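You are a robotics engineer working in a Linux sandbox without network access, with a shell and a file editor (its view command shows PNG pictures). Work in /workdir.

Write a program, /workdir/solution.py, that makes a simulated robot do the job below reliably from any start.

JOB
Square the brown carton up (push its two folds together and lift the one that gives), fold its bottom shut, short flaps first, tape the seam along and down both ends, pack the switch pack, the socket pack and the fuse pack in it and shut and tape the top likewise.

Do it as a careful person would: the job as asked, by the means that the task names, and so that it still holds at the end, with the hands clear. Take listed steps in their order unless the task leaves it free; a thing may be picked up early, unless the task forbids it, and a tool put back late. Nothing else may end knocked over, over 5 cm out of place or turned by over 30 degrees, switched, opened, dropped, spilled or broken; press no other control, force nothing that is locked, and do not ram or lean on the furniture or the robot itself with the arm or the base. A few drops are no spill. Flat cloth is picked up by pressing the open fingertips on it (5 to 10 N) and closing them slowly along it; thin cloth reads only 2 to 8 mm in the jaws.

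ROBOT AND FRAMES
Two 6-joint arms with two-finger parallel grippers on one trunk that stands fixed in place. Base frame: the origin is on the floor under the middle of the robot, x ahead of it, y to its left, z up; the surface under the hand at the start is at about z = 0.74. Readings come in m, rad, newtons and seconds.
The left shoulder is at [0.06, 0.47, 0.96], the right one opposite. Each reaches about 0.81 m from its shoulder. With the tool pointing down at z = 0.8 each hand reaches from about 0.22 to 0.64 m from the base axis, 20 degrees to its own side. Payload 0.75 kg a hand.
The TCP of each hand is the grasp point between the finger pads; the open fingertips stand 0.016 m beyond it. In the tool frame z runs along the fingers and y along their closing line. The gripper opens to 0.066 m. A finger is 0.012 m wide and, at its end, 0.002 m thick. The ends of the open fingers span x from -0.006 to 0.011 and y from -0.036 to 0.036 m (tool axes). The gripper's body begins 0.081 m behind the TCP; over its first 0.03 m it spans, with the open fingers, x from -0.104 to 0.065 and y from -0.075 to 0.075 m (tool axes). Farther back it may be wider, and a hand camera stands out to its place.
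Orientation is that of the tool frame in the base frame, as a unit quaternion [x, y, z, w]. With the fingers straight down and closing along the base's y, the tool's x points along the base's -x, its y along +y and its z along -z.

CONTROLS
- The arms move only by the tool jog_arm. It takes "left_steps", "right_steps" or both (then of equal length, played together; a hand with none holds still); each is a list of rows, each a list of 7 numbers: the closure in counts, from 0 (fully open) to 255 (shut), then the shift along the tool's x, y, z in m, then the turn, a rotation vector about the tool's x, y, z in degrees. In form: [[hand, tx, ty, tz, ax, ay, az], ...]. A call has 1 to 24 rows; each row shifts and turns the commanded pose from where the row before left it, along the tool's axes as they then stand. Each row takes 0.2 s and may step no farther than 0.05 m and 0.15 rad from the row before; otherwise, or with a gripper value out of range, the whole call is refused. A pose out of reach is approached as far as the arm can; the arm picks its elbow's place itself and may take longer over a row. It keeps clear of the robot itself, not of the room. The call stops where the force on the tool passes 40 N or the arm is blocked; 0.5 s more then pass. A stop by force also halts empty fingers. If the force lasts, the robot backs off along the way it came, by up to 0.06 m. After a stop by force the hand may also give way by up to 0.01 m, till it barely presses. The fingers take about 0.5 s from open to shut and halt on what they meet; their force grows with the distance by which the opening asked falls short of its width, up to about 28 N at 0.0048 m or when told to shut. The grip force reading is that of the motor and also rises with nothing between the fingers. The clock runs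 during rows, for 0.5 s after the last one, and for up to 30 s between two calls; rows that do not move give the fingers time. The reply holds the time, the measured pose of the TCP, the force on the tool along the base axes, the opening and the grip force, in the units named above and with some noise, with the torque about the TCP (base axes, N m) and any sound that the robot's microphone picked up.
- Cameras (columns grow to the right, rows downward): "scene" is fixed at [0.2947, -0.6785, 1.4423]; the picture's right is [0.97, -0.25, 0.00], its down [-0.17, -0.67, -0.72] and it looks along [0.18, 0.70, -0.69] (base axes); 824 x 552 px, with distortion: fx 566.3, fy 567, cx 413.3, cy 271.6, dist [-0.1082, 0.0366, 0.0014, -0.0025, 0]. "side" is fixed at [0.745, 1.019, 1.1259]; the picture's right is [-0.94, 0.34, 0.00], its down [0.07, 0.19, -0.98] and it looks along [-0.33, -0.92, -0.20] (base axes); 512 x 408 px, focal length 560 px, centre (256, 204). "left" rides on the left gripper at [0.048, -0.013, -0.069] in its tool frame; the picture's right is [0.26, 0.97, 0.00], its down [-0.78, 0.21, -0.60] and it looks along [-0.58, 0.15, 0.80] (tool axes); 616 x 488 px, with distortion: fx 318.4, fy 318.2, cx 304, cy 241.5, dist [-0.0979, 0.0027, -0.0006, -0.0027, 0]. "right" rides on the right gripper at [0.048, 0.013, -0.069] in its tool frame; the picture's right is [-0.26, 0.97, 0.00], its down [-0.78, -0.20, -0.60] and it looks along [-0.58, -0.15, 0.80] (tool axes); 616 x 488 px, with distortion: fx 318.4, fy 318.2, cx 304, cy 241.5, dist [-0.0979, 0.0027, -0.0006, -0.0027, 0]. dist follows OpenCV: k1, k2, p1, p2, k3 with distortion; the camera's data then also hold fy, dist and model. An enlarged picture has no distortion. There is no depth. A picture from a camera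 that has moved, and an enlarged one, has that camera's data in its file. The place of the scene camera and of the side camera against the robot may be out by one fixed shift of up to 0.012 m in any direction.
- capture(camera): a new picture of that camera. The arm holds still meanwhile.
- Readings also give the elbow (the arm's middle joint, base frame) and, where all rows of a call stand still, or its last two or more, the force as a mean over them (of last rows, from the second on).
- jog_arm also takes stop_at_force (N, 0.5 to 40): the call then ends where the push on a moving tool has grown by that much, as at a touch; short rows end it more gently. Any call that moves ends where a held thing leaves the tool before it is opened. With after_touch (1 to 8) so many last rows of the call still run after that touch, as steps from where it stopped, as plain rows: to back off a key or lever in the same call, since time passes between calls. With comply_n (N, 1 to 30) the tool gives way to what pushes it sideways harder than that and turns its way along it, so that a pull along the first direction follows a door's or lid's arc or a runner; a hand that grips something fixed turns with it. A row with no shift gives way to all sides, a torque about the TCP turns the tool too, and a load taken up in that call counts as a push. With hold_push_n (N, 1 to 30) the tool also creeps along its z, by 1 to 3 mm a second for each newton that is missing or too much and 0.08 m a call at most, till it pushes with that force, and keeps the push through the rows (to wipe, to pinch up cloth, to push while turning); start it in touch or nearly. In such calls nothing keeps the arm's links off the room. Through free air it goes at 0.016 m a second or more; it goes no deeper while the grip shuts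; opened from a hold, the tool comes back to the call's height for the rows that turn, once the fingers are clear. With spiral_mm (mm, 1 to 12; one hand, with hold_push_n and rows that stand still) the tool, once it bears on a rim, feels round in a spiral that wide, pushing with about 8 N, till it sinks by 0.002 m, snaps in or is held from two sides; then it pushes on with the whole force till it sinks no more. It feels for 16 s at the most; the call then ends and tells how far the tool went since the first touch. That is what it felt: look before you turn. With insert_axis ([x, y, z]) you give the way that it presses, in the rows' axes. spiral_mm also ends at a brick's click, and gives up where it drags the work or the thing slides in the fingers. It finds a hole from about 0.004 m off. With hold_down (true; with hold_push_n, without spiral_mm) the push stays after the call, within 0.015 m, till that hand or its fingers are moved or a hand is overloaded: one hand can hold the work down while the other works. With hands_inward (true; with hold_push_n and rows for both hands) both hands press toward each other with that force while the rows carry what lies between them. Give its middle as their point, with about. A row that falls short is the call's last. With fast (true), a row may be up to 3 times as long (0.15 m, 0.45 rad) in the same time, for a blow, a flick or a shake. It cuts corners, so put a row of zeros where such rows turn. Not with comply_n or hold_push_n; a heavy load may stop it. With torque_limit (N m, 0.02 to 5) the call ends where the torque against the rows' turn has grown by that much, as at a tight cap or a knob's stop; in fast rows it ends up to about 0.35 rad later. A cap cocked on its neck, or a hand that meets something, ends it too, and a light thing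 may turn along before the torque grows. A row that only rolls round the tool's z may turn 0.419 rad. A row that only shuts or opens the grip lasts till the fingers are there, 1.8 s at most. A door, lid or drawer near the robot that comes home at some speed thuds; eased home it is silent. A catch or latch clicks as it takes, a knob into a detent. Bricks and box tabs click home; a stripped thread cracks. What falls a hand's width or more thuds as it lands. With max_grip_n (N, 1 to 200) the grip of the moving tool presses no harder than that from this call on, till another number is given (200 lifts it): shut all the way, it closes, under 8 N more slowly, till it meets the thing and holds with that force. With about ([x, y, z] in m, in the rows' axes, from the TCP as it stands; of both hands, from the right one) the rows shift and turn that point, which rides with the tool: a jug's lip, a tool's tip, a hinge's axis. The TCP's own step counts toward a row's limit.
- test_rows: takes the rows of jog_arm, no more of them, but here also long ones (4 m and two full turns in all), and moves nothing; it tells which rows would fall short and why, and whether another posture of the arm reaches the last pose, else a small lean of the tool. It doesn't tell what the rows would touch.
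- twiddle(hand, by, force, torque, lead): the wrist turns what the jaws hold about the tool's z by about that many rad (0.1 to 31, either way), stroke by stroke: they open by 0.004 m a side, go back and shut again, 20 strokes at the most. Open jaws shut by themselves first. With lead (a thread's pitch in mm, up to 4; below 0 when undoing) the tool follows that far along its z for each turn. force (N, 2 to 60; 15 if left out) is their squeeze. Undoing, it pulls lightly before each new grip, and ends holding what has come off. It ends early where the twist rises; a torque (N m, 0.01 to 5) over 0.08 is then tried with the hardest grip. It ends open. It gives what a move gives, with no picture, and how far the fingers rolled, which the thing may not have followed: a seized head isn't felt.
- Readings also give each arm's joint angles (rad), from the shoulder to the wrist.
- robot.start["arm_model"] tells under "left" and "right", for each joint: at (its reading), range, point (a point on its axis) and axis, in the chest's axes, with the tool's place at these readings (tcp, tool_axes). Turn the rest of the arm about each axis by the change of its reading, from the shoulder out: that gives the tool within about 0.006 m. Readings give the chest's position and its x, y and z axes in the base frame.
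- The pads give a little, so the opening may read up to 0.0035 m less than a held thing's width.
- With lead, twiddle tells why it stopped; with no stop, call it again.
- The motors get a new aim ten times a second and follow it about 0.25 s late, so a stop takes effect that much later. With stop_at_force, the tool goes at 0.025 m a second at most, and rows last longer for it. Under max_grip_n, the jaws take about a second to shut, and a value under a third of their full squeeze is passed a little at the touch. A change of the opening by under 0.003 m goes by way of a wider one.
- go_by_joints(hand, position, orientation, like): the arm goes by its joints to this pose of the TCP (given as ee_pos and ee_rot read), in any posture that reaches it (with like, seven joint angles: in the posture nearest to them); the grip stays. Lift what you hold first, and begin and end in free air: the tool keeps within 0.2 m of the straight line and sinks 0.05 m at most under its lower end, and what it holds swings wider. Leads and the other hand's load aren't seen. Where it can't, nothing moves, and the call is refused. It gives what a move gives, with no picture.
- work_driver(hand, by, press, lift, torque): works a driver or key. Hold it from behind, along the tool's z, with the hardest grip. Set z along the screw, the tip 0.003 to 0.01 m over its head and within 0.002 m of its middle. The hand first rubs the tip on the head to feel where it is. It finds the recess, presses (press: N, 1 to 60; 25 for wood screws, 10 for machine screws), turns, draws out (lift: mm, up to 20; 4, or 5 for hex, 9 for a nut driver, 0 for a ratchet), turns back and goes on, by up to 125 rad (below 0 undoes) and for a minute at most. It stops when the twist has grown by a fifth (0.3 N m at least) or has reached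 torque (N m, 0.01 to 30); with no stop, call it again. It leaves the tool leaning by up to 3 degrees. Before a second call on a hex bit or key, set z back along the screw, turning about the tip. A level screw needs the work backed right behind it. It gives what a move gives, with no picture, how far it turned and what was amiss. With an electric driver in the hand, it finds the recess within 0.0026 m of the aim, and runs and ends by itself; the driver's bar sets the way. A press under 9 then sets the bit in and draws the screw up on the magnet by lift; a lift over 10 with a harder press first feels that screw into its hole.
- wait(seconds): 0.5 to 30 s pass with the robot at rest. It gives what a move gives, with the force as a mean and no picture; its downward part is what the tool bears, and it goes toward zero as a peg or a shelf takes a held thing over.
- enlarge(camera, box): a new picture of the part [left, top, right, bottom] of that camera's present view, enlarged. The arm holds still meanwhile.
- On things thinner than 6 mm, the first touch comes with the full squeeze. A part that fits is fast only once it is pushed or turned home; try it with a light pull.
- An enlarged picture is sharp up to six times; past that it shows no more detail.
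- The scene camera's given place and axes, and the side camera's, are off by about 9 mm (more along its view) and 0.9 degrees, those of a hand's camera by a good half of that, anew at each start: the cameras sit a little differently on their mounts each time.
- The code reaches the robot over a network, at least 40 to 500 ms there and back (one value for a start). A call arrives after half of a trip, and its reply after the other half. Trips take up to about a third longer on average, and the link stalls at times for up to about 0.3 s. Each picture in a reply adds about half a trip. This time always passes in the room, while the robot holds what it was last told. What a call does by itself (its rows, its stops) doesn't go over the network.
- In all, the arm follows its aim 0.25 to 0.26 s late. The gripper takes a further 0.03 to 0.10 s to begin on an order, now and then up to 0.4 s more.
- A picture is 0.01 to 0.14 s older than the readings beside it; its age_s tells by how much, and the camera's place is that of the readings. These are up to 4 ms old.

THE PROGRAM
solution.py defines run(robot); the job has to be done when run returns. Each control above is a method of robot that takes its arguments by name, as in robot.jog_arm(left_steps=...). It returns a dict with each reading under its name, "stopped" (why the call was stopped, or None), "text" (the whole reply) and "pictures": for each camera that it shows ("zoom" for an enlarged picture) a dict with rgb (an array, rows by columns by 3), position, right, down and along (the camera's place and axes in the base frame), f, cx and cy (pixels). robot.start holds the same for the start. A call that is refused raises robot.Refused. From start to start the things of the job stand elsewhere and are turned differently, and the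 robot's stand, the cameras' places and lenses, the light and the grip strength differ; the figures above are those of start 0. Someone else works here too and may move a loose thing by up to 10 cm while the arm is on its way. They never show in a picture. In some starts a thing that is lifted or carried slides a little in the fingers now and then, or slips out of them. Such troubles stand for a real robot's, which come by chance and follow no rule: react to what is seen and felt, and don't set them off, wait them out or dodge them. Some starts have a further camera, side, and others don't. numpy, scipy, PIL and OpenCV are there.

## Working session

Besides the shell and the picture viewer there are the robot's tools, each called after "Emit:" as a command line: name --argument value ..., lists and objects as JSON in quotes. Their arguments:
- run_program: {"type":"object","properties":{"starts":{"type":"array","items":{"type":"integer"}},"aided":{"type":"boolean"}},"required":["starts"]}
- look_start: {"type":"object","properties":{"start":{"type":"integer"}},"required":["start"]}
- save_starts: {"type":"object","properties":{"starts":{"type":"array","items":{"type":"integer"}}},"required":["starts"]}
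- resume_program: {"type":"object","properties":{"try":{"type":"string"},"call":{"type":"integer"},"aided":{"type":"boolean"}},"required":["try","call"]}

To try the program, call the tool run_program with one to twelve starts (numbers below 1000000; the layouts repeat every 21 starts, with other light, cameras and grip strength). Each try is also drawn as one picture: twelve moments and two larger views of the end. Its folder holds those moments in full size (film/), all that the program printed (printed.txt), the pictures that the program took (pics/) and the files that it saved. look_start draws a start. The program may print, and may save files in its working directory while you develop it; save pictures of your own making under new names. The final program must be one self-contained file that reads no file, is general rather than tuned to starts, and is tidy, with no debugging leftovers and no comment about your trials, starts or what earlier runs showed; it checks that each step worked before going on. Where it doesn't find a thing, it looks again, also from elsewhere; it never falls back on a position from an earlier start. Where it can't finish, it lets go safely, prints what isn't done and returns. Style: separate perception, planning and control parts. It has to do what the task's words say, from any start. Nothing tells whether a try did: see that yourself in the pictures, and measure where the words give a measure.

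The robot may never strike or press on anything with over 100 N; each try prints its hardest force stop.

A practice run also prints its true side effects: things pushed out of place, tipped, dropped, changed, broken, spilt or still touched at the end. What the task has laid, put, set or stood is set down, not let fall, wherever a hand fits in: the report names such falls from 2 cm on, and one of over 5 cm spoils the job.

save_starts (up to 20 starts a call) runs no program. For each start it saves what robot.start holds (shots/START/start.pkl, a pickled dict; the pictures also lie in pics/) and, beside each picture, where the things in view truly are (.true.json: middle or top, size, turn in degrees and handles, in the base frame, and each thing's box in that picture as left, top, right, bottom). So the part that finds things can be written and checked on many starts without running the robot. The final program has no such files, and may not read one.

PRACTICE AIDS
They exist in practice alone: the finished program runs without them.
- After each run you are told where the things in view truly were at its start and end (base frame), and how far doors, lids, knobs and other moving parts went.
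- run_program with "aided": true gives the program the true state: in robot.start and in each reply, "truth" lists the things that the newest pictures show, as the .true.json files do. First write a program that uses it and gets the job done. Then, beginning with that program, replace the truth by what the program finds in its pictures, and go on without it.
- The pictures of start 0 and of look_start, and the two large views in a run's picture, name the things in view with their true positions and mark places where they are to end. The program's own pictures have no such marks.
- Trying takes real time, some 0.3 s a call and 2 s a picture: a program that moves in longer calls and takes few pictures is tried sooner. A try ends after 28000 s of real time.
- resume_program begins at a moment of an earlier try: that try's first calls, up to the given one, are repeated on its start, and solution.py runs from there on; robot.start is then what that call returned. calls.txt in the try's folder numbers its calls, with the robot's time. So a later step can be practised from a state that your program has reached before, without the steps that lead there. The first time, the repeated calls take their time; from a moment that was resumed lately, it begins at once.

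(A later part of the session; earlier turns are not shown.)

```bash
cd /workdir; cat src/p3_control.py src/p4_planning.py
```

```text
# ======================================================================================
# Control
# ======================================================================================

FRICTION_LAG = vec(0.0045, 0.011, 0.009, 0.003, 0.003, 0.005)    # rad that each joint trails its aim
SAG = vec(0, -0.0026, -0.003, -0.014, -0.014, 0)                 # rad for each N m of gravity
ROWS_PER_CALL = 24


class Control:
    """Plays joint paths as jog rows, with the joints' friction and sag fed forward."""

    def __init__(self, robot):
        self.robot = robot
        self.arms = {hand: Arm(hand) for hand in HANDS}
        self.reading = robot.start
        self.sounds = []
        self.aim, self.command, self.trend = {}, {}, {}
        self.opening = {hand: OPEN for hand in HANDS}
        self.adrift = set(HANDS)                 # hands whose commanded pose is not known exactly
        for hand in HANDS:
            self.take_over(hand)

    def note(self, reply):
        if "left_ee_pos" in reply:
            self.reading = reply
        for line in reply.get("text", "").splitlines():
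            if "heard:" in line:
                self.sounds += [sound.strip() for sound in line.split("heard:")[1].split(",")]
        return reply

    def measured(self, hand):
        """Joint angles now; they are worked out from the tool's pose, which is read more finely."""
        read = np.delete(self.reading[hand + "_joint angles"], 2)
        tool = Rotation.from_quat(self.reading[hand + "_ee_rot"]).as_matrix()
        fine = self.arms[hand].read_joints(np.array(self.reading[hand + "_ee_pos"]), tool, read[4] < 0)
        return fine if np.abs(fine - read).max() < 0.015 else read

    def take_over(self, hand):
        """Go on from where the hand is."""
        self.aim[hand] = self.measured(hand)
        self.command[hand] = self.arms[hand].read_pose(self.aim[hand])
        self.trend[hand] = np.zeros(6)

    def pose(self, hand):
        return self.arms[hand].pose(self.measured(hand))

    def aimed(self, hand):
        return self.arms[hand].pose(self.aim[hand])

    def shortfall(self, hand):
        """From the fingertips to where they are told to be."""
        return self.aimed(hand)[0] - self.pose(hand)[0]

    def force(self, hand):
        return np.array(self.reading[hand + "_contact_force"])

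    def width(self, hand):
        return self.reading[hand + "_grip_width"]

    def feed_forward(self, hand, q, trend):
        arm = self.arms[hand]
        ahead = q + FRICTION_LAG * trend + SAG * arm.gravity(q)
        return arm.read_pose(np.clip(ahead, JOINT_RANGE[:, 0] + 0.002, JOINT_RANGE[:, 1] - 0.002))

    def rows(self, hand, path):
        """Jog rows for a joint path, each with the state that it leaves."""
        closure = round(255 * (1 - self.opening[hand] / OPEN))
        last, trend, (point, tool) = self.aim[hand], self.trend[hand], self.command[hand]
        out = []
        for q in path:
            trend = np.clip(trend + (q - last) / 0.0007, -1, 1)
            last = q
            goal, goal_tool = self.feed_forward(hand, q, trend)
            shift, twist = tool.T @ (goal - point), to_rotvec(tool.T @ goal_tool)
            shift *= min(1, 0.049 / max(np.linalg.norm(shift), 1e-9))
            twist *= min(1, 0.149 / max(np.linalg.norm(twist), 1e-9))
            point, tool = point + tool @ shift, tool @ from_rotvec(twist)
            out.append(([closure, *shift.tolist(), *np.degrees(twist).tolist()], (q, trend, (point, tool))))
        return out

    def play(self, paths, hold=0, **options):
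        """Play the hands' joint paths together. Returns why the move was stopped, or None."""
        count = max(len(path) for path in paths.values()) + hold
        rows = {hand: self.rows(hand, [*path, *[path[-1]] * (count - len(path))]) for hand, path in paths.items()}
        for first in range(0, count, ROWS_PER_CALL):
            parts = {hand: own[first:first + ROWS_PER_CALL] for hand, own in rows.items()}
            steps = {hand + "_steps": [row for row, _ in part] for hand, part in parts.items()}
            reply = self.note(self.robot.jog_arm(**steps, **options))
            if reply["stopped"]:
                for hand in HANDS:
                    self.take_over(hand)
                self.adrift = set(HANDS)
                return reply["stopped"]
            for hand, part in parts.items():
                self.aim[hand], self.trend[hand], self.command[hand] = part[-1][1]
        if "hold_push_n" in options:
            self.adrift |= set(paths)
        return None

    def settle(self, hand, tolerance=0.004):
        """In free air: put the hand on its aim by its joints if it has come to rest off it."""
        q = self.aim[hand]
        askew = np.linalg.norm(to_rotvec(self.pose(hand)[1].T @ self.aimed(hand)[1]))
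        if hand not in self.adrift and np.linalg.norm(self.shortfall(hand)) < tolerance and askew < 0.025:
            return
        trend = np.clip((q - self.measured(hand)) / 0.003, -1, 1)
        point, tool = self.feed_forward(hand, q, trend)
        try:
            self.note(self.robot.go_by_joints(hand=hand, position=point.tolist(), like=np.insert(q, 2, 0).tolist(),
                                              orientation=Rotation.from_matrix(tool).as_quat().tolist()))
        except self.robot.Refused:
            self.take_over(hand)
            return
        self.command[hand], self.trend[hand] = (point, tool), trend
        self.adrift.discard(hand)

    def grip(self, hand, opening, **options):
        self.opening[hand] = opening
        return self.play({hand: [self.aim[hand]]}, **options)

    def wait(self, seconds):
        self.note(self.robot.wait(seconds=seconds))

    def capture(self, hand):
        return self.note(self.robot.capture(camera=hand))["pictures"][hand]


# ======================================================================================
# Planning: paths
# ======================================================================================

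def other(hand):
    return HANDS[1 - HANDS.index(hand)]


@dataclass
class Plan:
    """One way to do a move with one hand: its stages are lists of fingertip poses."""
    stages: list
    cost: float = 0.0
    label: object = None
    path: np.ndarray = None
    room: float = -1.0
    score: float = -99.0


class Planner:
    """Finds joint paths that keep the arms within their range and clear of the scene."""

    def __init__(self, control, scene):
        self.control, self.scene, self.arms = control, scene, control.arms
        self.random = np.random.default_rng(0)

    def clearance(self, hand, q, boxes, opening=None, touch=(), partner=None):
        """Least distance of each posture from the table, the boxes and the other arm.

        Fingers and load may touch what `touch` names; `partner` is the other arm's posture.
        """
        arm = self.arms[hand]
        centres, radii = arm.spheres(np.nan_to_num(q), self.control.opening[hand] if opening is None else opening)
        may_touch = np.arange(len(radii)) < FINGERS
        first = FINGERS + len(BODY_SPHERES)
        may_touch[first:first + len(arm.held)] = True
        gaps = centres[..., 2] - TABLE - radii + ("table" in touch) * may_touch
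        for box in boxes:
            gaps = np.minimum(gaps, box.distance(centres) - radii + box.name.startswith(tuple(touch)) * may_touch)
        from_base = np.linalg.norm(centres - (arm.shoulder - 0.05 * Z), axis=-1) - 0.085 - radii
        gaps[..., :-4] = np.minimum(gaps, from_base)[..., :-4]
        if partner is not None:
            others, other_radii = self.arms[other(hand)].spheres(partner, self.control.opening[other(hand)])
            apart = np.linalg.norm(centres[..., :, None, :] - others[..., None, :, :], axis=-1) - other_radii
            gaps = np.minimum(gaps, apart.min(-1) - radii)
        return gaps.min(-1)

    def rank(self, hand, plans, boxes, opening=None, touch=(), flips=(False, True), room=0.015):
        """The plans that the arm can follow, best first, each with its joint path."""
        arm, out = self.arms[hand], []
        for plan in plans:
            points, tools = interpolate([pose for stage in plan.stages for pose in stage])
            for flipped in flips:
                path = arm.joints(points, tools, flipped)
                margin = min(joint_margin(path).min(), 0.6 - np.abs(np.diff(path, axis=0)).max(initial=0))
                if not margin > 0.015:
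                    continue
                gap = self.clearance(hand, path, boxes, opening, touch).min()
                travel = np.abs(path[0] - self.control.aim[hand]).sum()
                score = min(margin / 0.2, 1) + 2 * min(gap / room, 1) - plan.cost - 0.02 * travel
                out.append(replace(plan, path=path, room=gap, score=score))
        return sorted(out, key=lambda plan: -plan.score)

    def pair(self, ranked, least=-0.004):
        """The best plans for both hands, of equally many stages, that keep the hands apart."""
        options = sorted(itertools.product(ranked["left"][:8], ranked["right"][:8]),
                         key=lambda both: -both[0].score - both[1].score)
        best = None
        for left, right in options:
            if min(left.room, right.room) < least:
                continue
            joints = {}
            for hand, plan in zip(HANDS, (left, right)):
                poses = [pose for stage in plan.stages for pose in stage]
                joints[hand] = self.arms[hand].joints(*map(np.array, zip(*poses)), plan.path[0, 4] < 0)
            apart = self.clearance("left", joints["left"], [], touch=("table",), partner=joints["right"]).min()
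            score = left.score + right.score + 2 * min(apart / 0.015, 1)
            if apart > least and (best is None or score > best[0]):
                best = score, {"left": left, "right": right}
        if best is None:
            raise Failure("the hands cannot both reach their places")
        return best[1]

    def along(self, ways, step):
        """Joint paths that take each hand straight through its poses, all in step."""
        ways = {hand: [self.control.aimed(hand), *poses] for hand, poses in ways.items()}
        paths = {hand: [] for hand in ways}
        for k in range(len(next(iter(ways.values()))) - 1):
            count = max(len(interpolate(way[k:k + 2], step, 0.11)[0]) - 1 for way in ways.values())
            share = np.arange(1, count + 1)[:, None] / count
            for hand, way in ways.items():
                (p0, r0), (p1, r1) = way[k:k + 2]
                paths[hand] += list(self.arms[hand].joints(
                    p0 + (p1 - p0) * share, r0 @ from_rotvec(to_rotvec(r0.T @ r1) * share),
                    self.control.aim[hand][4] < 0))
        for hand, path in paths.items():
            last = self.control.aim[hand]
            for k, q in enumerate(path):             # hold still at a pose that cannot be taken
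                usable = np.abs(q - last).max() < 1.0 and np.all(np.abs(q - np.clip(q, *JOINT_RANGE.T)) < 0.1)
                path[k] = last = np.clip(q, *JOINT_RANGE.T) if usable else last
        return paths

    def joint_line(self, hand, postures):
        """Rows along straight joint moves. The wrist bends through straight with all else still."""
        corners = [postures[0]]
        for a, b in zip(postures, postures[1:]):
            if a[4] * b[4] < 0:
                middle = a + (b - a) * a[4] / (a[4] - b[4])
                corners += [np.r_[middle[:4], math.copysign(0.26, end[4]), middle[5]] for end in (a, b)]
            corners.append(b)
        path = []
        for a, b in zip(corners, corners[1:]):
            points, tools = self.arms[hand].pose(a + (b - a) * np.linspace(0, 1, 9)[:, None])
            twists = np.arccos(np.clip(((tools[1:] * tools[:-1]).sum((1, 2)) - 1) / 2, -1, 1))
            count = math.ceil(max(8 * np.linalg.norm(np.diff(points, axis=0), axis=1).max() / 0.038,
                                  8 * twists.max() / 0.12, np.abs(b - a).max() / 0.15, 1))
            path += list(a + (b - a) * np.arange(1, count + 1)[:, None] / count)

    def transit(self, hand, goal, allowed=None):
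        """A path through free air to the posture, or None. `allowed` may rule out postures."""
        arm, start = self.arms[hand], self.control.aim[hand]
        boxes, partner = self.scene.boxes(), self.control.aim[other(hand)]
        ends = self.clearance(hand, np.array([start, goal]), boxes, partner=partner)

        def lifted(q, height):
            point, tool = arm.pose(q)
            point = point + height * Z
            return arm.joints(point, arm.within_reach(point, tool), q[4] < 0)

        def routes():
            yield []
            for up, down in ((0, 0.06), (0.06, 0), (0.06, 0.06), (0.13, 0.06), (0.06, 0.13), (0.14, 0.14)):
                yield [lifted(q, height) for q, height in ((start, up), (goal, down)) if height]
            for attempt in range(240):
                spread = (0.1 + attempt / 400) * vec(1, 0.7, 0.7, 1.5, 1.2, 1.5)
                vias = [start + (goal - start) * share + spread * self.random.normal(vec(0, -1, 0, 0, 0, 0))
                        for share in ((0.5,), (0.2, 0.8))[attempt % 2]]
                if attempt % 3 == 0:
                    vias = [lifted(start, 0.08), *vias, lifted(goal, 0.08)]
                yield vias

        best = None
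        for vias in routes():
            if any(not joint_margin(q) > 0.05 for q in vias):
                continue
            path = self.joint_line(hand, [start, *vias, goal])
            if allowed is not None and not allowed(path):
                continue
            points = arm.pose(path)[0]
            needed = np.minimum.reduce([np.full(len(path), 0.03)] + [
                gap - 0.004 + 0.15 * np.linalg.norm(points - arm.pose(q)[0], axis=1)
                for gap, q in zip(ends, (start, goal))])
            spare = (self.clearance(hand, path, boxes, partner=partner) - needed).min()
            if spare >= 0:
                return path
            if spare > -0.012 and (best is None or spare > best[0]):
                best = spare, path
        return None if best is None else best[1]

    def viewpoints(self, hand, target, distance, slope, used):
        """Postures from which a hand's camera sees the target over the fingers, best first.

        The view should look down by about `slope` and differ from those from the places `used`.
        """
        arm, partner = self.arms[hand], self.control.aim[other(hand)]
        bearing, down, roll, flipped = (own.ravel() for own in np.meshgrid(
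            np.arange(0, 360, 15), np.arange(25, 86, 10), np.arange(0, 360, 30), (False, True)))
        sight = axis_turns(2, np.radians(bearing)) @ axis_turns(1, np.radians(90 + down))
        tools = sight @ axis_turns(2, np.radians(roll)) @ turn(X, -15) @ arm.camera[1].T
        eyes = target - distance * sight[..., 2]
        q = arm.joints(eyes + tools @ (TIP - arm.camera[0]), tools, flipped)
        able = joint_margin(q) > 0.1
        q, eyes, down = q[able], eyes[able], down[able]
        gap = self.clearance(hand, q, self.scene.boxes(), OPEN, partner=partner)
        score = (np.minimum(joint_margin(q) / 0.3, 1) + 2 * np.minimum(gap / 0.05, 1) - np.abs(down - slope) / 25
                 - 0.2 * np.abs(q - self.control.aim[hand]).sum(1))
        for place in used:
            score -= 3 * np.clip((unit(eyes - target) @ unit(place - target) - 0.6) / 0.4, 0, 1)
        centres, radii = self.arms[other(hand)].spheres(partner)
        for share in (0.35, 0.6, 0.85):
            apart = np.linalg.norm((target + share * (eyes - target))[:, None] - centres, axis=-1) - radii
            score -= np.clip(1 - apart.min(1) / 0.08, 0, 2)
        return [q[k] for k in np.argsort(-score) if gap[k] > 0.025]


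class Mover:
    """Carries out planned moves."""

    def __init__(self, control, planner):
        self.control, self.planner, self.arms = control, planner, control.arms

    def follow(self, ways, step=0.02, hold=0, **options):
        """Move the hands straight through their poses. Returns why they stopped, or None."""
        return self.control.play(self.planner.along(ways, step), hold, **options)

    def insist(self, ways, limit=0.025):
        """Follow the poses one by one, leading each hand by what the load holds it back.

        Returns whether the hands got through.
        """
        lead = {hand: np.zeros(3) for hand in ways}
        for poses in zip(*ways.values()):
            goals = dict(zip(ways, poses))
            if self.follow({hand: [(point + lead[hand], tool)] for hand, (point, tool) in goals.items()}, 0.01):
                return False
            for hand, (point, _) in goals.items():
                if np.linalg.norm(point - self.control.pose(hand)[0]) > 0.045:
                    return False
                behind = self.control.shortfall(hand)
                lead[hand] = 0.8 * behind * min(1, limit / max(np.linalg.norm(behind), 1e-6))
        return True

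    def shift(self, hand, by, step=0.02, **options):
        point, tool = self.control.aimed(hand)
        return self.follow({hand: [(point + by, tool)]}, step, **options)

    def try_reach(self, hand, goal, allowed=None, hold=0):
        """Bring a hand to a posture through free air. Returns whether it got there."""
        for _ in range(3):
            path = self.planner.transit(hand, goal, allowed)
            if path is None:
                break
            stopped = self.control.play({hand: path}, hold)
            if stopped and "left the tool" in stopped:
                if len(self.arms[hand].held):
                    raise Slip(f"the {hand} hand lost what it held")
            elif stopped:
                self.shift(hand, 0.03 * Z)
            elif np.abs(self.control.measured(hand) - goal).max() < 0.15:
                return True
            else:
                self.control.take_over(hand)
                self.control.adrift.add(hand)
        return False

    def reach(self, hand, goal, allowed=None):
        """Put a hand exactly into a posture, parking the other one if it is in the way."""
        if not self.try_reach(hand, goal, allowed):
            if not len(self.arms[other(hand)].held):
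                self.park(other(hand))
            if not self.try_reach(hand, goal, allowed):
                raise Failure(f"the {hand} hand finds no free way")
        self.control.settle(hand)

    def reach_both(self, goals):
        """Bring both hands to their postures, first the one whose goal the other does not block."""
        def blocked(hand):
            return self.planner.clearance(hand, goals[hand], [], touch=("table",),
                                          partner=self.control.aim[other(hand)]) < 0.03
        order = sorted(HANDS, key=blocked)
        if blocked(order[0]):
            self.park(order[1])
        for hand in order:
            self.reach(hand, goals[hand])
        if np.abs(self.control.aim[order[0]] - goals[order[0]]).max() > 0.05:
            self.reach(order[0], goals[order[0]])

    def park(self, hand):
        """Take a hand up to its own side, away from the table."""
        now = self.control.aim[hand]
        goal = vec(0.25, -0.35, 1.75, np.clip(now[3], -0.6, 0.6), math.copysign(0.8, now[4]), now[5])
        path = self.planner.transit(hand, goal)
        if path is not None:
            self.control.play({hand: path})
```

```bash
cd /workdir; cat src/p5_moves.py
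```

```text
# ======================================================================================
# Planning: where things go
# ======================================================================================

DOWN = np.diag([-1.0, 1.0, -1.0])
WORK = Carton(0.38, -0.09, -42, lying=False, corner=90)    # both hands reach all sides of it here
PACKING_LEAN = {"switch pack": 30, "socket pack": 30, "fuse pack": 10}


def outline(half):
    """Points round a rectangle, at a height at which the packs and the gun are met."""
    return Box("", vec(0, 0, 0), np.eye(3), vec(*half[:2], 0)).edges(0.012)[0][::2] * vec(*half[:2], 0) + 0.765 * Z


def laid(points, places):
    """The points moved to each place (x, y, yaw)."""
    turned = points @ np.swapaxes(axis_turns(2, np.radians(places[..., 2])), -1, -2)
    return turned + (places * vec(1, 1, 0))[..., None, :]


def gap(points, boxes):
    return np.min([box.distance(points).min(-1) for box in boxes] + [np.ones(points.shape[:-2])], axis=0)


def pack_gap(pack, boxes):
    return gap(laid(outline(np.array(pack.size) / 2), vec(pack.x, pack.y, pack.yaw)), boxes)


def is_inside(carton, pack):
    return carton.ground().distance(pack.centre) < -0.02


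def nearer_hand(arms, point):
    """The hand that is to look at a point: the left one, unless it lies well to the right."""
    left, right = (np.linalg.norm(arms[hand].shoulder - point) for hand in HANDS)
    return "left" if left < right + 0.1 else "right"


def with_corner(carton, corner, slid=0.0):
    """The lying carton opened to another angle, its left fold having slid by so much."""
    x, y, _ = carton.centre + (0.075 * (cos(corner) - cos(carton.corner)) + slid) * carton.axes[:, 0]
    return replace(carton, x=x, y=y, corner=corner)


def work_place(scene):
    """Where the carton is to stand: as near to the best place as the gun leaves room."""
    def room(carton):
        ground = carton.ground()
        return min(gap(laid(outline(ground.half), vec(carton.x, carton.y, carton.yaw)), scene.gun.boxes()), 0.07)
    return max((replace(WORK, y=WORK.y + shift) for shift in (0, 0.01, 0.02, 0.03, 0.04)), key=room)


def work_zone(work):
    """The ground that the standing carton and the hands at its ends take."""
    ground = work.ground()
    return [ground.grown(0.03), ground.grown(vec(0.075, -0.025, 0))]


def squaring_zone(flat):
    """The ground that the flat carton and the hands at its folds take."""
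    ground = flat.ground()
    lane = block("lane", (-0.34, -0.045, -1), (0.255, 0.045, 1))
    return [ground.grown(0.012), lane.placed(ground.centre, ground.axes)]


def squaring_place(scene):
    """The place for the flat carton that leaves room at both folds and needs the least to be moved."""
    flat = scene.carton
    shifts = np.array([[dx, dy, 0] for dx, dy in itertools.product(np.linspace(-0.14, 0.14, 29), repeat=2)])
    places = vec(flat.x, flat.y, flat.yaw) + shifts
    rim = laid(outline(flat.ground().half), places)
    finger = laid(outline((0.025, 0.02)) + 0.215 * X, places)
    fixed = scene.gun.boxes() + scene.fixtures + [PLATFORM]
    faults = [0.012 - gap(rim, fixed), 0.018 - gap(finger, fixed), 0.2 - rim[..., 0].min(-1),
              -0.04 - scene.on_table(rim).min(-1), places[:, 0] - 0.45, -0.22 - places[:, 1]]
    moved = np.linalg.norm(shifts, axis=1)
    cost = 30 * np.maximum(faults, 0).sum(0) + moved + 0.05 * (moved > 1e-6)
    for pack in scene.packs.values():
        points = laid(outline(np.array(pack.size) / 2), vec(pack.x, pack.y, pack.yaw)) - shifts[:, None]
        cost += 0.07 * (gap(points, squaring_zone(flat)) < 0)
    x, y, _ = places[cost.argmin()]
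    return replace(flat, x=x, y=y)


def pack_places(scene, pack, zone, work, shoulder):
    """Places to which a pack can slide, with how bad each is: in the zone, or awkward to pack from.

    The first one is where it lies now.
    """
    steps = np.linspace(-0.18, 0.18, 25)
    moves = np.array([(0, 0, 0), *itertools.product(steps, steps, range(-90, 91, 15))])
    start, rim = vec(pack.x, pack.y, pack.yaw), outline(np.array(pack.size) / 2)
    others = [box for own in scene.packs.values() if own.name != pack.name for box in own.boxes()]
    solid = others + scene.gun.boxes() + scene.fixtures + [scene.carton.ground(), PLATFORM]
    for share in (1, 0.75, 0.5, 0.3, 0.15):
        least = min(0.012 * share, gap(laid(rim, start), solid) - 0.001)
        points = laid(rim, start + share * moves)
        within = scene.on_table(points).min(-1) >= min(0.005, scene.on_table(laid(rim, start)).min())
        moves = moves[(gap(points, solid) >= least) & within | ~moves.any(1)]
    places = start + moves
    points, lean = laid(rim, places), PACKING_LEAN[pack.name]
    wrists = laid((HAND + TIP[2]) * np.array([[sign * sin(lean), 0, cos(lean)] for sign in (1, -1)]), places)
    reach = np.linalg.norm(wrists + 0.755 * Z - shoulder, axis=-1).min(-1)
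    awkward = np.maximum([reach - 0.555, 0.025 - gap(points, others), 0.075 - gap(points, [work.ground()]),
                          0.25 - points[..., 0].min(-1)], 0).sum(0)
    return places, 10 * np.maximum(0.008 - gap(points, zone), 0) + awkward


# ======================================================================================
# Planning: the hands' moves for each step
# ======================================================================================

def sliding_plans(thing, goal, spot, size):
    """Press the open fingertips on a spot of a thing's top and slide it. Labels are openings."""
    plans = []
    for bearing, lean in itertools.product(range(0, 360, 30), (-35, -18, 0, 20, 35, 50)):
        chord = min(size[0] / max(abs(sin(bearing)), 0.01), size[1] / max(abs(cos(bearing)), 0.01))
        grip = Grip(spot, turn(Z, bearing) @ turn(Y, -lean) @ DOWN)
        (start, tool), (end, end_tool) = (grip.on(vec(x, y, TABLE), turn(Z, yaw)) for x, y, yaw in (thing, goal))
        opening = min(OPEN, chord - 0.026)
        plans.append(Plan([[(start + 0.06 * Z, tool)], [(start, tool)], [(end, end_tool)], [(end + 0.06 * Z, end_tool)]],
                          abs(lean) / 100 + 20 * (OPEN - opening), opening))
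    return plans


# Angle of the walls, how far each finger is told past its fold, and the left hand's lean.
SQUARING = [(2, -0.012, 30), (2, 0.004, 30), (2, 0.012, 30), (4, 0.02, 30), (6, 0.026, 30), (9, 0.028, 30),
            (13, 0.028, 30), (18, 0.024, 30), (25, 0.02, 33), (35, 0.015, 37), (50, 0.012, 42), (70, 0.01, 46),
            (90, 0.01, 48), (105, 0.01, 48)]


def squaring_plans(arm, carton):
    """Shut fingers push the two folds together, and the right one lifts its fold past square.

    Stages: over the fold, beside it, opening, and the left hand's retreat while the right presses on.
    """
    u = carton.axes[:, 0]
    left = vec(carton.x, carton.y, TABLE + 0.002) - (0.11 + 0.075 * cos(carton.corner)) * u
    steps = [(carton.corner, -0.02, 30), (carton.corner, -0.012, 30)]
    steps += [step for step in SQUARING[1:] if step[0] >= carton.corner - 1]
    plans = []
    for sign in (1, -1):
        poses = []
        for angle, past, lean in steps:
            right = left + 0.22 * u + 0.15 * (cos(angle) * u + sin(angle) * Z)
            if arm.hand == "left":
                point, tool = left + past * u, frame(pointing((u, lean)), sign * u)
            else:
                point, tool = right + past * unit(left - right), frame(pointing((-u, 30)), sign * u)
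            poses.append((point, arm.within_reach(point, tool)))
        point, tool = poses[-1]
        ends = [(0, 0), (-0.04, 0.003), (-0.07, 0.02)] if arm.hand == "left" else [(-0.006, -0.01), *[(-0.012, -0.02)] * 2]
        plans.append(Plan([[(poses[0][0] + 0.06 * Z, poses[0][1])], poses[:1], poses[1:],
                           [(point + along * u + up * Z, tool) for along, up in ends]]))
    return plans


def turning_plans(arm, carton, goal, roll):
    """Open fingertips clamp the end walls; the hands lift the carton, roll it and set it down.

    Stages: above, beside, touching, carrying, setting down, letting go, away.
    """
    inward = X if arm.hand == "left" else -X
    spot = 0.01 * (Y if carton.lying else -Z if roll else 0 * Z)
    level = turn(Z, -carton.yaw) @ carton.axes
    high = vec(goal.x - 0.005, goal.y + 0.005, 0.95)
    twists = (0, -20, 20, -35, 35) if abs(roll) == 180 else (0,)
    first_tilts = (20, 28, 36) if carton.lying else (40, 50)
    plans = []
    for sign, twist, first, last in itertools.product((1, -1), twists, first_tilts, (30, 42)):
        def pose(centre, yaw, rolled, tilt, apart=HALF_LENGTH + BOARD / 2):
            axes = turn(Z, yaw) @ turn(X, rolled) @ level
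            tool = axes @ turn(X, twist) @ frame(inward, sign * Y)
            pivot = min(tool.T[:2], key=lambda axis: abs(axis[2]))
            normal = tool[:, 2]
            tool = turn(pivot, -tilt * np.sign(np.cross(pivot, normal)[2])) @ tool
            point = centre + axes @ spot - (apart + OPEN / 2 * abs(tool[:, 1] @ normal)) * normal
            return point, arm.within_reach(point, tool) if apart > 0.12 else tool

        start, end = (carton.centre, carton.yaw, 0), (goal.centre, goal.yaw, roll)
        carry = [pose(carton.centre + 0.035 * Z, *start[1:], first if roll else last)]
        carry += [pose(high, -85, roll * share, 0) for share in np.linspace(0, 1, abs(roll) // 30 + 1) if roll]
        plans.append(Plan([[pose(carton.centre + 0.12 * Z, *start[1:], first + 5, 0.145)], [pose(*start, first, 0.131)],
                           [pose(*start, first)], carry + [pose(goal.centre + 0.04 * Z, *end[1:], last)],
                           [pose(goal.centre - 0.003 * Z, *end[1:], last)], [pose(*end, last, 0.135)],
                           [pose(goal.centre + 0.13 * Z, *end[1:], last + 10, 0.15)]],
                          abs(twist) / 100 + first / 200))
    return plans


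def flap_plans(arm, carton, long, goal):
    """Shut fingers swing two facing flaps to the goal angle, pushing against each other.

    Stages: above, beside the flap, swinging, away.
    """
    side = (3 if arm.hand == "left" else 2) if long else (0 if arm.hand == "left" else 1)
    hinge, start = carton.hinge(side)[0], carton.upper[side]
    inward = unit(carton.hinge(side ^ 1)[0] - hinge)
    way = 1 if goal > 0 else -1
    if way < 0:
        leans = (-90, 0), (25, 20)
    else:
        leans = ((-30, 25, 92), (35, 30, 40)) if long else ((-60, 0, 60, 120, 158), (42, 27, 22, 10, 5))
    sweep = np.linspace(min(start, goal - 20) if way > 0 else start, goal, 9)
    aside = ((25, 38), (15, 30), (10, 15)) if long and arm.hand == "left" else ((0, 0),)
    plans = []
    for sign, (upright, along) in itertools.product((1, -1), aside):
        def pose(angle, radius=None):
            radius = radius or np.interp(angle, (25, 82) if long else (110, 158), (0.057, 0.047))
            point = hinge + radius * (cos(angle) * Z + sin(angle) * inward)
            point = point + way * BOARD * (sin(angle) * Z - cos(angle) * inward)
            slant = pointing((inward, np.interp(angle, *leans) - upright), (carton.axes[:, 0], along))
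            return point, arm.within_reach(point, frame(slant, sign * inward))

        before = sweep[0] - way * 20
        away = [pose(0.65 * goal, 0.062), pose(0.35 * goal, 0.075)] if way > 0 else [pose(0.6 * goal, 0.09)]
        plans.append(Plan([[pose(np.clip(before + way * 8, -70, 20), 0.125)], [pose(before)],
                           [pose(angle) for angle in sweep], away + [pose(way * 10, 0.135)]], 0.3 * (along == 15)))
    return plans


TUCKING_OPENINGS = (OPEN, OPEN, 0.054, 0.042)


def tucking_plans(arm, carton):
    """Both short flaps are held down while the right hand's outer finger folds the far long flap on to them.

    Stages: above, over the flap, holding it down, folding, away.
    """
    u, w, _ = carton.axes.T
    plans = []
    for sign, lean in itertools.product((1, -1), (10, 20, 30)):
        def left(height):
            point = carton.at(-0.062, -0.02, SHORT_HINGE + height)
            return point, arm.within_reach(point, frame(pointing((u, lean + 15)), sign * w))

        def right(across, height, tilt, opening=OPEN, back=0.0):
            tool = turn(u, tilt) @ frame(pointing((-u, lean)), sign * w)
            inner = carton.at(0.064, across, SHORT_HINGE + height) - back * tool[:, 2]
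            point = inner + sign * opening / 2 * tool[:, 1]
            return point, arm.within_reach(point, tool)

        if arm.hand == "left":
            stages = [[left(0.11)], [left(0.06)], [left(0.035), left(-0.003)], [left(-0.003)] * 4, [left(0.03), left(0.12)]]
        else:
            stages = [[right(0.062, 0.11, 8)], [right(0.062, 0.05, 8)], [right(0.036, 0.04, 5), right(0.032, -0.016, 3)],
                      [right(0.03, -0.016, *own) for own in zip((20, 40, 40, 40), TUCKING_OPENINGS)],
                      [right(0.025, -0.005, 40, back=0.045), right(0.025, 0.02, 30, back=0.11)]]
        plans.append(Plan(stages, abs(lean - 20) / 50))
    return plans


def pack_grips(pack):
    """Grips across a pack, leaning along it. Each comes with a cost."""
    for end, roll, lean, shift in itertools.product((0, 180), (0, 180), (0, 8, 16, 24, 30, 36), (0, 0.015, 0.028)):
        if shift < pack.size[0] / 4:
            point = turn(Z, end) @ vec(-shift, 0, 0.013 - pack.size[2] / 2)
            yield Grip(point, turn(Z, end) @ turn(Y, -lean) @ DOWN @ turn(Z, roll)), 15 * shift + lean / 200


def pack_slots(scene, pack):
    """Where a pack may go: the two large ones stacked at one end of the floor, the small one at the other."""
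    carton, floor = scene.carton, TABLE + 2 * BOARD
    if pack.name == "fuse pack":
        places = [(along, yaw, floor) for along, yaw in ((-0.06, 0), (-0.06, 180), (-0.058, 90), (-0.058, -90))]
    else:
        foot = floor + (pack.name == "socket pack") * PACK_SIZES["switch pack"][2]
        places = [(0.047, yaw, foot) for yaw in (0, 180)]
    return [replace(pack, x=carton.at(along, 0, 0)[0], y=carton.at(along, 0, 0)[1], yaw=carton.yaw + yaw, foot=foot)
            for along, yaw, foot in places]


def picking_plan(pack, grip):
    point, tool = grip.on(pack.centre, pack.axes)
    return Plan([[(point + 0.06 * Z, tool)], [(point, tool)], [(point + 0.07 * Z, tool)]])


def placing_plan(carton, slot, grip):
    """Stages: over the carton, low inside it, set down, away."""
    point, tool = grip.on(slot.centre, slot.axes)
    aside = carton.axes[:, 0] * (-0.009 if slot.name != "fuse pack" else 0)
    over = aside + (0.925 - slot.foot) * Z
    return Plan([[(point + over, tool)], [(point + aside + 0.006 * Z, tool)],
                 [(point + 0.005 * Z, tool), (point - 0.002 * Z, tool)], [(point + over - 0.03 * Z, tool)]], label=slot)


def gun_plans(gun):
    """The hand slants along the handle, so that the handle's end bears on the palm. Labels are grips."""
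    plans = []
    for askew in (0, -2, 2, -4, 4, -7, 7):
        axes = turn(Z, askew) @ turn(Y, -46) @ np.diag([1.0, -1.0, -1.0])
        grip = Grip(vec(0.0455, 0, 0.003) + axes @ TIP, axes)
        point, tool = grip.on(gun.centre, gun.axes)
        plans.append(Plan([[(point + 0.1 * Z, tool)], [(point + 0.03 * Z, tool)], [(point, tool)],
                           [(point + 0.12 * Z, tool)]], abs(askew) / 10, grip))
    return plans


# The roller's way: along the seam, over the shut flaps, and the gun's pitch. It is told into the
# card by as much as makes the soft arm press.
TAPING = [[(0.16, 0.03, 85)],
          [(0.14, -0.05, 85)],
          [(0.098, -0.05, 85), (0.098, -0.03, 85), (0.098, -0.008, 85)],
          [(0.098, -0.003, 85), (0.092, -0.004, 80), (0.085, -0.004, 75), (0.07, -0.004, 70), (0.055, -0.004, 70),
           (0.03, -0.004, 70)],
          [(0, -0.004, 65), (-0.03, -0.004, 60), (-0.06, -0.004, 52), (-0.09, -0.004, 45), (-0.105, -0.004, 42)],
          [(-0.115, -0.002, 40), (-0.12, -0.01, 38), (-0.105, -0.02, 36), (-0.098, -0.03, 35), (-0.098, -0.045, 35),
           (-0.098, -0.06, 35)],
          [(-0.11, -0.06, 62), (-0.155, -0.045, 62), (-0.15, 0.08, 72)]]


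def taping_plan(carton, grip):
    """Stages: ready, beside the first end, up it, on to the top, along it, down the other end, cutting."""
    def pose(along, height, pitch):
        axes = carton.axes @ turn(Y, pitch) @ turn(X, 90)
        return grip.on(carton.at(along, 0, SHUT + height) - axes @ ROLLER, axes)
    return Plan([[pose(*step) for step in stage] for stage in TAPING])


def holding_plans(arm, carton, astride):
    """The left hand holds the carton down: astride the seam at its end, or beside the tape in its middle."""
    u, w, _ = carton.axes.T
    point = carton.at(-0.075, 0, SHUT - 0.02) if astride else carton.at(0.02, 0.055, SHUT - 0.025)
    plans = []
    for sign in (1, -1):
        tool = frame(pointing((u, 48)), sign * w) if astride else frame(pointing((u, 35), (-w, 25)), sign * u)
        tool = arm.within_reach(point, tool)
        plans.append(Plan([[(point + 0.095 * Z, tool)], [(point, tool)],
                           [(point + 0.04 * Z, tool), (point + 0.09 * Z - 0.07 * tool[:, 2], tool)]]))
    return plans
```

```bash
cd /workdir; cat src/p9_job.py
```

```text
# ======================================================================================
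# The job
# ======================================================================================

CLAMP = {"hands_inward": True, "hold_push_n": 3}
CREASING = 8                                     # seconds that a crease is held for it to set


def stage(plans, index, shifts=None):
    """The poses of one stage for each hand."""
    return {hand: [(point + (shifts or {}).get(hand, 0), tool) for point, tool in plan.stages[index]]
            for hand, plan in plans.items()}


class Job:
    """The steps of the job. Each looks before it acts, checks its result and tries again if need be."""

    def __init__(self, robot):
        self.scene, self.control = Scene(), Control(robot)
        self.arms, self.planner = self.control.arms, Planner(self.control, self.scene)
        self.mover = Mover(self.control, self.planner)
        self.eyes = Eyes(self.control, self.mover, self.scene)
        self.work = WORK
        self.set_down = None                     # lays down what a hand holds, if one does

    def steps(self):
        return [("look the table over", self.eyes.survey),
                ("square the carton up", self.square),
                ("stand the carton bottom up", lambda: self.turn_over(-90)),
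                ("fold the bottom shut", self.fold_bottom),
                ("tape the bottom", self.tape),
                ("stand the carton on its bottom", lambda: self.turn_over(180)),
                ("open the top flaps wide", self.splay),
                *[(f"pack the {name}", lambda name=name: self.pack(name)) for name in PACK_SIZES],
                ("fold the top shut", self.fold_top),
                ("tape the top", self.tape)]

    # ---------------------------------------------------------------- shared parts

    def best(self, hand, plans, without=(), touch=(), opening=OPEN, least=-0.004):
        """The best of the plans that leave room, or None."""
        ranked = self.planner.rank(hand, plans, self.scene.boxes(without), opening, touch)
        return next((plan for plan in ranked if plan.room > least), None)

    def both(self, make, without, touch, openings, least=-0.004):
        """The best plans for the two hands together."""
        self.control.opening.update(zip(HANDS, openings))
        boxes = self.scene.boxes(without)
        return self.planner.pair({hand: self.planner.rank(hand, make(self.arms[hand]), boxes, touch=touch)
                                  for hand in HANDS}, least)

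    def begin(self, plans):
        self.mover.reach_both({hand: plan.path[0] for hand, plan in plans.items()})

    def begin_alone(self, hand, plan, allowed=None):
        """Bring a hand to the start of its plan, with the other one out of the plan's way."""
        partner = self.control.aim[other(hand)]
        if self.planner.clearance(hand, plan.path, [], touch=("table",), partner=partner).min() < 0.02:
            self.mover.park(other(hand))
        self.mover.reach(hand, plan.path[0], allowed)

    # ---------------------------------------------------------------- making room

    def slide(self, hand, plan):
        self.control.opening[hand] = plan.label
        self.begin_alone(hand, plan)
        plans, press = {hand: plan}, {hand: -0.006 * Z}
        self.mover.follow(stage(plans, 1, press), 0.01)
        self.mover.follow(stage(plans, 2, press), 0.01)
        self.mover.insist(stage(plans, 2, press), 0.012)
        self.control.take_over(hand)
        self.mover.shift(hand, 0.07 * Z, 0.015)

    def slide_pack(self, name, zone):
        """Slide a pack to a better place, as far as one hand can."""
        pack = self.scene.packs[name]
        places, badness = pack_places(self.scene, pack, zone, self.work, self.arms["left"].shoulder)
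        moves = places - places[0]
        cost = badness + 0.1 * np.linalg.norm(moves[:, :2], axis=1) + np.abs(moves[:, 2]) / 9000
        cost[~moves.any(1) | (badness > badness[0] - 0.003) & (badness > 0)] = np.inf
        options = []
        for hand, limit in itertools.product(HANDS, (0.72, 0.68, 0.64, 0.6)):
            reach = np.linalg.norm(places[:, :2] - self.arms[hand].shoulder[:2], axis=1)
            for most in (90, 30, 0):
                own = np.where((reach < limit) & (np.abs(moves[:, 2]) <= most), cost, np.inf)
                if reach[0] < 0.75 and np.isfinite(own.min()):
                    options.append((own.min(), own.argmin(), hand))
        for _, index, hand in sorted(set(options)):
            plans = sliding_plans(places[0], places[index], pack.size[2] * Z, pack.size)
            plan = self.best(hand, plans, touch=(name,))
            if plan is not None:
                self.slide(hand, plan)
                self.eyes.find_pack(Pack(name, *places[index], pack.size), hand)
                return True
        return False

    def clear(self, zone):
        """Slide the packs out of a zone."""
        for _ in range(8):
            inside = [pack for pack in self.scene.packs.values() if pack_gap(pack, zone) < 0]
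            if not any(self.slide_pack(pack.name, zone) for pack in inside):
                return

    def make_room(self):
        """Slide the packs and the flat carton till the hands have room at both folds."""
        for _ in range(4):
            flat, goal = self.scene.carton, squaring_place(self.scene)
            halfway = replace(flat, x=(flat.x + goal.x) / 2, y=(flat.y + goal.y) / 2)
            self.clear(squaring_zone(goal) + [halfway.ground()] + work_zone(self.work))
            if np.linalg.norm(goal.centre - flat.centre) < 0.005:
                return
            plans = sliding_plans((flat.x, flat.y, flat.yaw), (goal.x, goal.y, goal.yaw), vec(-0.04, 0, 0.008), (1, 1))
            options = [(plan, hand) for hand in HANDS if (plan := self.best(hand, plans, touch=("carton", "table")))]
            if not options:
                return
            plan, hand = max(options, key=lambda option: option[0].score)
            self.slide(hand, plan)
            self.eyes.find_carton(goal, [flat])

    # ---------------------------------------------------------------- squaring and turning

    def square(self):
        self.work = work_place(self.scene)
        for lower in (0, 0.0015, -0.0015, 0.003, 0):
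            if self.scene.carton.corner < 10:
                self.make_room()
            before = self.scene.carton
            self.push_folds(lower)
            carton = self.eyes.find_carton(with_corner(before, 92, 0.02), [before, with_corner(before, 55)])
            if abs(carton.corner - 90) < 9:
                return
        raise Failure("the carton does not stay square")

    def push_folds(self, lower):
        control, mover, carton = self.control, self.mover, self.scene.carton
        plans = self.both(lambda arm: squaring_plans(arm, carton), ("carton",), ("table",), (0, 0), -0.012)
        self.begin(plans)
        mover.follow(stage(plans, 1, {hand: 0.012 * Z for hand in HANDS}), 0.015)
        feeling = {"left": -0.01 * Z, "right": -0.015 * Z} if carton.corner < 10 else {"left": -0.01 * Z}
        mover.follow(stage(plans, 1, feeling), 0.005)
        shifts = {hand: (control.pose(hand)[0][2] - TABLE - 0.0016 - lower * (hand == "right")) * Z for hand in feeling}
        mover.follow(stage(plans, 1, shifts), 0.005)
        if not mover.follow(stage(plans, 2, shifts), 0.005):
            mover.follow(stage(plans, 3, shifts), 0.006)
        mover.follow({"left": [(control.aimed("left")[0] + 0.1 * Z - 0.04 * carton.axes[:, 0], control.aimed("left")[1])]})
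        for _ in range(6):
            if control.shortfall("right")[2] < -0.005 or mover.shift("right", -0.008 * Z, 0.004):
                break
        control.wait(CREASING)
        mover.shift("right", 0.13 * Z + 0.06 * carton.axes[:, 0], 0.01)

    def turn_over(self, roll):
        """Roll the carton about its length between both hands and set it down at the work place."""
        for _ in range(3):
            self.clear(work_zone(self.work))
            carton = self.scene.carton
            flaps = (carton.lower, carton.upper) if roll == 180 else (carton.upper, carton.lower)
            goal = replace(self.work, upper=flaps[0], lower=flaps[1], corner=90 if roll == 180 else carton.corner)
            self.carry(carton, goal, {roll, -roll} if roll == 180 else {roll})
            carton = self.eyes.find_carton(goal)
            if np.linalg.norm(carton.centre - goal.centre) < 0.025 and abs(carton.yaw - goal.yaw) < 8:
                return
            roll = 0

    def carry(self, carton, goal, rolls):
        options = []
        for roll in rolls:
            try:
                options.append(self.both(lambda arm: turning_plans(arm, carton, goal, roll), ("carton",), (),
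                                         (OPEN, OPEN), -0.008))
            except Failure:
                continue
        if not options:
            raise Failure("the hands cannot turn the carton over")
        plans, follow = max(options, key=lambda both: sum(plan.score for plan in both.values())), self.mover.follow
        self.begin(plans)
        follow(stage(plans, 1))
        follow(stage(plans, 2), 0.008)
        follow(stage(plans, 2), hold=8, **CLAMP)
        follow(stage(plans, 3), 0.025, **CLAMP)
        follow(stage(plans, 4), 0.008, **CLAMP)
        self.scene.carton = goal
        follow(stage(plans, 5), 0.01)
        follow(stage(plans, 6))

    # ---------------------------------------------------------------- flaps

    def swing(self, long, goal, rest, hold=CREASING):
        """Swing the short or the long flaps to an angle and see where they come to rest."""
        carton, sides = self.scene.carton, (2, 3) if long else (0, 1)
        plans = self.both(lambda arm: flap_plans(arm, carton, long, goal), [f"carton upper flap {k}" for k in sides],
                          ("carton", *PACK_SIZES), (0, 0), -0.012)
        self.begin(plans)
        self.mover.follow(stage(plans, 1), 0.012)
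        through = self.mover.insist(stage(plans, 2))
        if through:
            self.control.wait(hold)
        self.mover.follow(stage(plans, 3 if through else 1), 0.015)
        if not through:
            self.mover.follow(stage(plans, 0), 0.015)
        upper = [rest if k in sides else max(angle, 86) if long and goal > 0 else angle
                 for k, angle in enumerate(carton.upper)]
        return self.eyes.find_carton(replace(carton, upper=tuple(upper)), [carton]).upper

    def fold_bottom(self):
        for _ in range(4):
            flaps = self.swing(False, 158, 88)
            if min(flaps[:2]) > 76 and min(self.swing(True, 94, 53, 5)[2:]) > 40:
                return
        raise Failure("the bottom flaps do not stay folded")

    def splay(self):
        for long, goal, rest, enough in ((False, -105, -60, -45), (True, -58, -32, -20)):
            for _ in range(2):
                if max(self.swing(long, goal, rest, 6)[2 * long:2 * long + 2]) < enough:
                    break

    def fold_top(self):
        """The packs keep the short flaps from being creased, so they are held till a long one lies on them."""
        for _ in range(4):
            if min(self.scene.carton.upper[:2]) < 50:
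                self.swing(False, 104, 60)
            if min(self.scene.carton.upper[:2]) < 76:
                self.tuck()
            if min(self.scene.carton.upper[:2]) >= 76 and min(self.swing(True, 94, 53, 5)[2:]) > 35:
                return
        raise Failure("the top flaps do not stay folded")

    def tuck(self):
        carton, follow = self.scene.carton, self.mover.follow
        plans = self.both(lambda arm: tucking_plans(arm, carton), [f"carton upper flap {k}" for k in (0, 1, 3)],
                          ("carton", *PACK_SIZES), (0, OPEN), -0.015)
        self.begin(plans)
        follow(stage(plans, 1), 0.012)
        follow(stage(plans, 2), 0.006)
        for pose, opening in zip(plans["right"].stages[3], TUCKING_OPENINGS):
            self.control.opening["right"] = opening
            follow({"right": [pose]}, 0.005)
        self.control.wait(CREASING)
        self.control.opening["right"] = OPEN
        follow(stage(plans, 4), 0.012)
        self.eyes.find_carton(replace(carton, upper=(86, 86, carton.upper[2], 35)), [carton])

    # ---------------------------------------------------------------- packing

    def packing_plans(self, pack):
        """The best grip for which the left hand can both pick the pack up and put it in, with its plan."""
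        best, slots = None, pack_slots(self.scene, pack)
        for grip, cost in pack_grips(pack):
            pick = self.best("left", [picking_plan(pack, grip)], touch=(pack.name, "table"), least=0)
            place = pick and self.placing(pack, slots, grip)
            if place and (best is None or pick.score + place.score - cost > best[0]):
                best = pick.score + place.score - cost, grip, pick
        return best and best[1:]

    def placing(self, pack, slots, grip):
        plans = [placing_plan(self.scene.carton, slot, grip) for slot in slots]
        return self.best("left", plans, (pack.name, "carton upper flap 0"), (*PACK_SIZES, "table", "carton lower"),
                         pack.size[1], -0.006)

    def pack(self, name):
        for _ in range(8):
            pack = self.eyes.find_pack(self.scene.packs[name], nearer_hand(self.arms, self.scene.packs[name].centre))
            if is_inside(self.scene.carton, pack):
                return
            found = self.packing_plans(pack)
            if found is None:
                if not self.slide_pack(name, []):
                    break
                continue
            try:
                self.put_in(pack, *found)
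            except Slip:
                self.release("left")
        raise Failure(f"the {name} is not in the carton")

    def take_up(self, hand, plan, width, force):
        """Shut the hand on a thing. Returns whether it has it; if not, the hand has gone up again."""
        self.control.grip(hand, 0, max_grip_n=force)
        if abs(self.control.width(hand) - width) < 0.005:
            return True
        self.control.grip(hand, OPEN)
        self.mover.follow({hand: plan.stages[0]})
        return False

    def release(self, hand):
        self.arms[hand].held, self.arms[hand].load, self.set_down = np.zeros((0, 4)), (0.0, np.zeros(3)), None
        self.control.grip(hand, OPEN)

    def check_hold(self, hand, width):
        if abs(self.control.width(hand) - width) > 0.008:
            raise Slip(f"the {hand} hand lost what it held")

    def lay_back(self, hand, plan, index, allowed=None):
        """Put what the hand holds back where the plan's stage of that index took it."""
        self.begin_alone(hand, replace(plan, path=plan.path[::-1]), allowed)
        (point, tool), = plan.stages[index]
        self.mover.follow({hand: [(point + 0.025 * Z, tool)]}, 0.015)
        self.mover.follow({hand: [(point, tool)]}, 0.005)
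        self.release(hand)
        self.mover.follow({hand: plan.stages[0]}, 0.015)

    def put_in(self, pack, grip, pick):
        control, mover, scene, eyes = self.control, self.mover, self.scene, self.eyes
        control.opening["left"] = OPEN
        self.begin_alone("left", pick)
        mover.follow({"left": pick.stages[1]}, 0.008)
        if not self.take_up("left", pick, pack.size[1], 200):
            return
        self.arms["left"].held, self.set_down = grip.spheres(pack.spheres()), lambda: self.lay_back("left", pick, 1)
        del scene.packs[pack.name]
        try:
            mover.follow({"left": pick.stages[2]}, 0.01)
            self.check_hold("left", pack.size[1])
            place = self.placing(pack, pack_slots(scene, pack), grip)
            self.begin_alone("left", place)
            self.check_hold("left", pack.size[1])
            views = eyes.look(["right"], scene.carton.at(0, 0, 0.1), 0.33, 35)
            body = [Box(pack.name, np.zeros(3), np.eye(3), np.array(pack.size) / 2)]
            grip = eyes.find_held("left", grip, body, pack.name, views) or grip
            eyes.find_carton(scene.carton, hands=["right"], views=views)
            slot = min(pack_slots(scene, pack), key=lambda own: abs(wrap(own.yaw - place.label.yaw)))
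            place, pack = placing_plan(scene.carton, slot, grip), slot
            mover.follow({"left": place.stages[0] + place.stages[1]}, 0.008)
            mover.follow({"left": place.stages[2]}, 0.004)
        finally:
            scene.packs[pack.name] = pack
        self.release("left")
        mover.follow({"left": place.stages[3]}, 0.012)

    # ---------------------------------------------------------------- taping

    def tape(self):
        for _ in range(3):
            try:
                grip = self.take_gun()
                taped = self.lay_tape(grip)
                self.set_down()
            except Slip:
                self.release("right")
                continue
            if taped:
                self.eyes.find_carton(replace(self.scene.carton, upper=SHUT_FLAPS))
                return
        raise Failure("the tape does not run over the whole seam")

    def level(self, grip):
        """Tells whether the gun never hangs with its upper side down on a path, which it would slip from."""
        return lambda path: (self.arms["right"].pose(path)[1] @ grip.axes.T)[:, 2, 2].min() > -0.25

    def take_gun(self):
        for _ in range(4):
            gun = self.eyes.find_gun()
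            plan = self.best("right", gun_plans(gun), ("gun handle",), ("table",), least=-0.012)
            if plan is None:
                break
            self.control.opening["right"] = OPEN
            self.begin_alone("right", plan)
            self.mover.follow({"right": plan.stages[1]})
            self.mover.follow({"right": plan.stages[2]}, 0.008)
            if self.take_up("right", plan, 0.022, 200):
                def put_back():
                    self.lay_back("right", plan, 2, self.level(grip))
                    self.scene.gun = gun

                grip, arm = plan.label, self.arms["right"]
                arm.held, arm.load = grip.spheres(GUN_SPHERES), (GUN_MASS, grip.in_tool(GUN_BALANCE))
                self.scene.gun, self.set_down = None, put_back
                self.mover.follow({"right": plan.stages[3]}, 0.012)
                return grip
        raise Failure("the tape gun cannot be picked up")

    def hold_carton(self, astride):
        """The left hand presses on the shut flaps. Returns the way by which it leaves again."""
        self.control.opening["left"] = OPEN if astride else 0
        plan = self.best("left", holding_plans(self.arms["left"], self.scene.carton, astride), ("carton upper",),
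                         ("carton", *PACK_SIZES), least=-0.03)
        if plan is None:
            raise Failure("the left hand cannot hold the carton")
        self.mover.reach("left", plan.path[0])
        self.mover.follow({"left": plan.stages[1]}, 0.012)
        return {"left": plan.stages[2]}

    def roll(self, poses, grip, step):
        """Roll the gun through the poses, keeping the roller on the seam. Returns the rips heard."""
        carton, control = self.scene.carton, self.control
        across, heard = carton.axes[:, 1], len(control.sounds)
        for point, tool in poses:
            self.mover.follow({"right": [(point + self.lead * across, tool)]}, step)
            self.check_hold("right", 0.022)
            centre, axes = grip.carried(*control.pose("right"))
            self.lead = np.clip(self.lead - 0.6 * (centre + axes @ ROLLER - carton.centre) @ across, -0.015, 0.015)
        return control.sounds[heard:].count("rip")

    def lay_tape(self, grip):
        """One strip: up one end, along the seam and down the other end. Returns whether all of it took."""
        scene, eyes = self.scene, self.eyes
        plan = self.best("right", [taping_plan(scene.carton, grip)], ("carton", *PACK_SIZES), ("table",), 0.022, -0.02)
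        if plan is None:
            raise Failure("the gun cannot reach the seam")
        self.begin_alone("right", plan, self.level(grip))
        self.check_hold("right", 0.022)
        views = []
        for slope in (35, 55):
            views += eyes.look(["left"], scene.carton.at(0.09, 0, SHUT + 0.04), 0.36, slope, views)
        grip = eyes.find_held("right", grip, GUN_PARTS, "gun", views) or grip
        carton = eyes.find_carton(scene.carton, hands=["left"], views=views)
        stages, self.lead = taping_plan(carton, grip).stages, 0.0
        leave = self.hold_carton(astride=True)
        self.roll(stages[1] * 2, grip, 0.015)
        first = self.roll(stages[2], grip, 0.0035)
        top = self.roll(stages[3], grip, 0.003)
        scene.carton = replace(carton, upper=SHUT_FLAPS)
        self.mover.follow(leave, 0.012)
        self.mover.park("left")
        top += self.roll(stages[4], grip, 0.004)
        leave = self.hold_carton(astride=False)
        last = self.roll(stages[5], grip, 0.003)
        heard = len(self.control.sounds)
        self.roll(stages[6], grip, 0.005)
        self.mover.follow(leave, 0.012)
        self.mover.park("left")
        return first >= 2 and last >= 2 and first + top + last >= 13 and "snap" in self.control.sounds[heard:]

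    # ---------------------------------------------------------------- ending

    def withdraw(self):
        """Lay down what is held and take both hands clear."""
        try:
            if self.set_down is not None:
                self.set_down()
        finally:
            for hand in HANDS:
                self.mover.park(hand)


def run(robot):
    job = Job(robot)
    steps = job.steps()
    try:
        while steps:
            steps[0][1]()
            steps.pop(0)
    except (Failure, robot.Refused) as trouble:
        print(f"Stopped: {trouble}. Not done: {'; '.join(name for name, _ in steps)}.")
    try:
        job.withdraw()
    except (Failure, robot.Refused) as trouble:
        print(f"The hands could not be cleared: {trouble}.")
```

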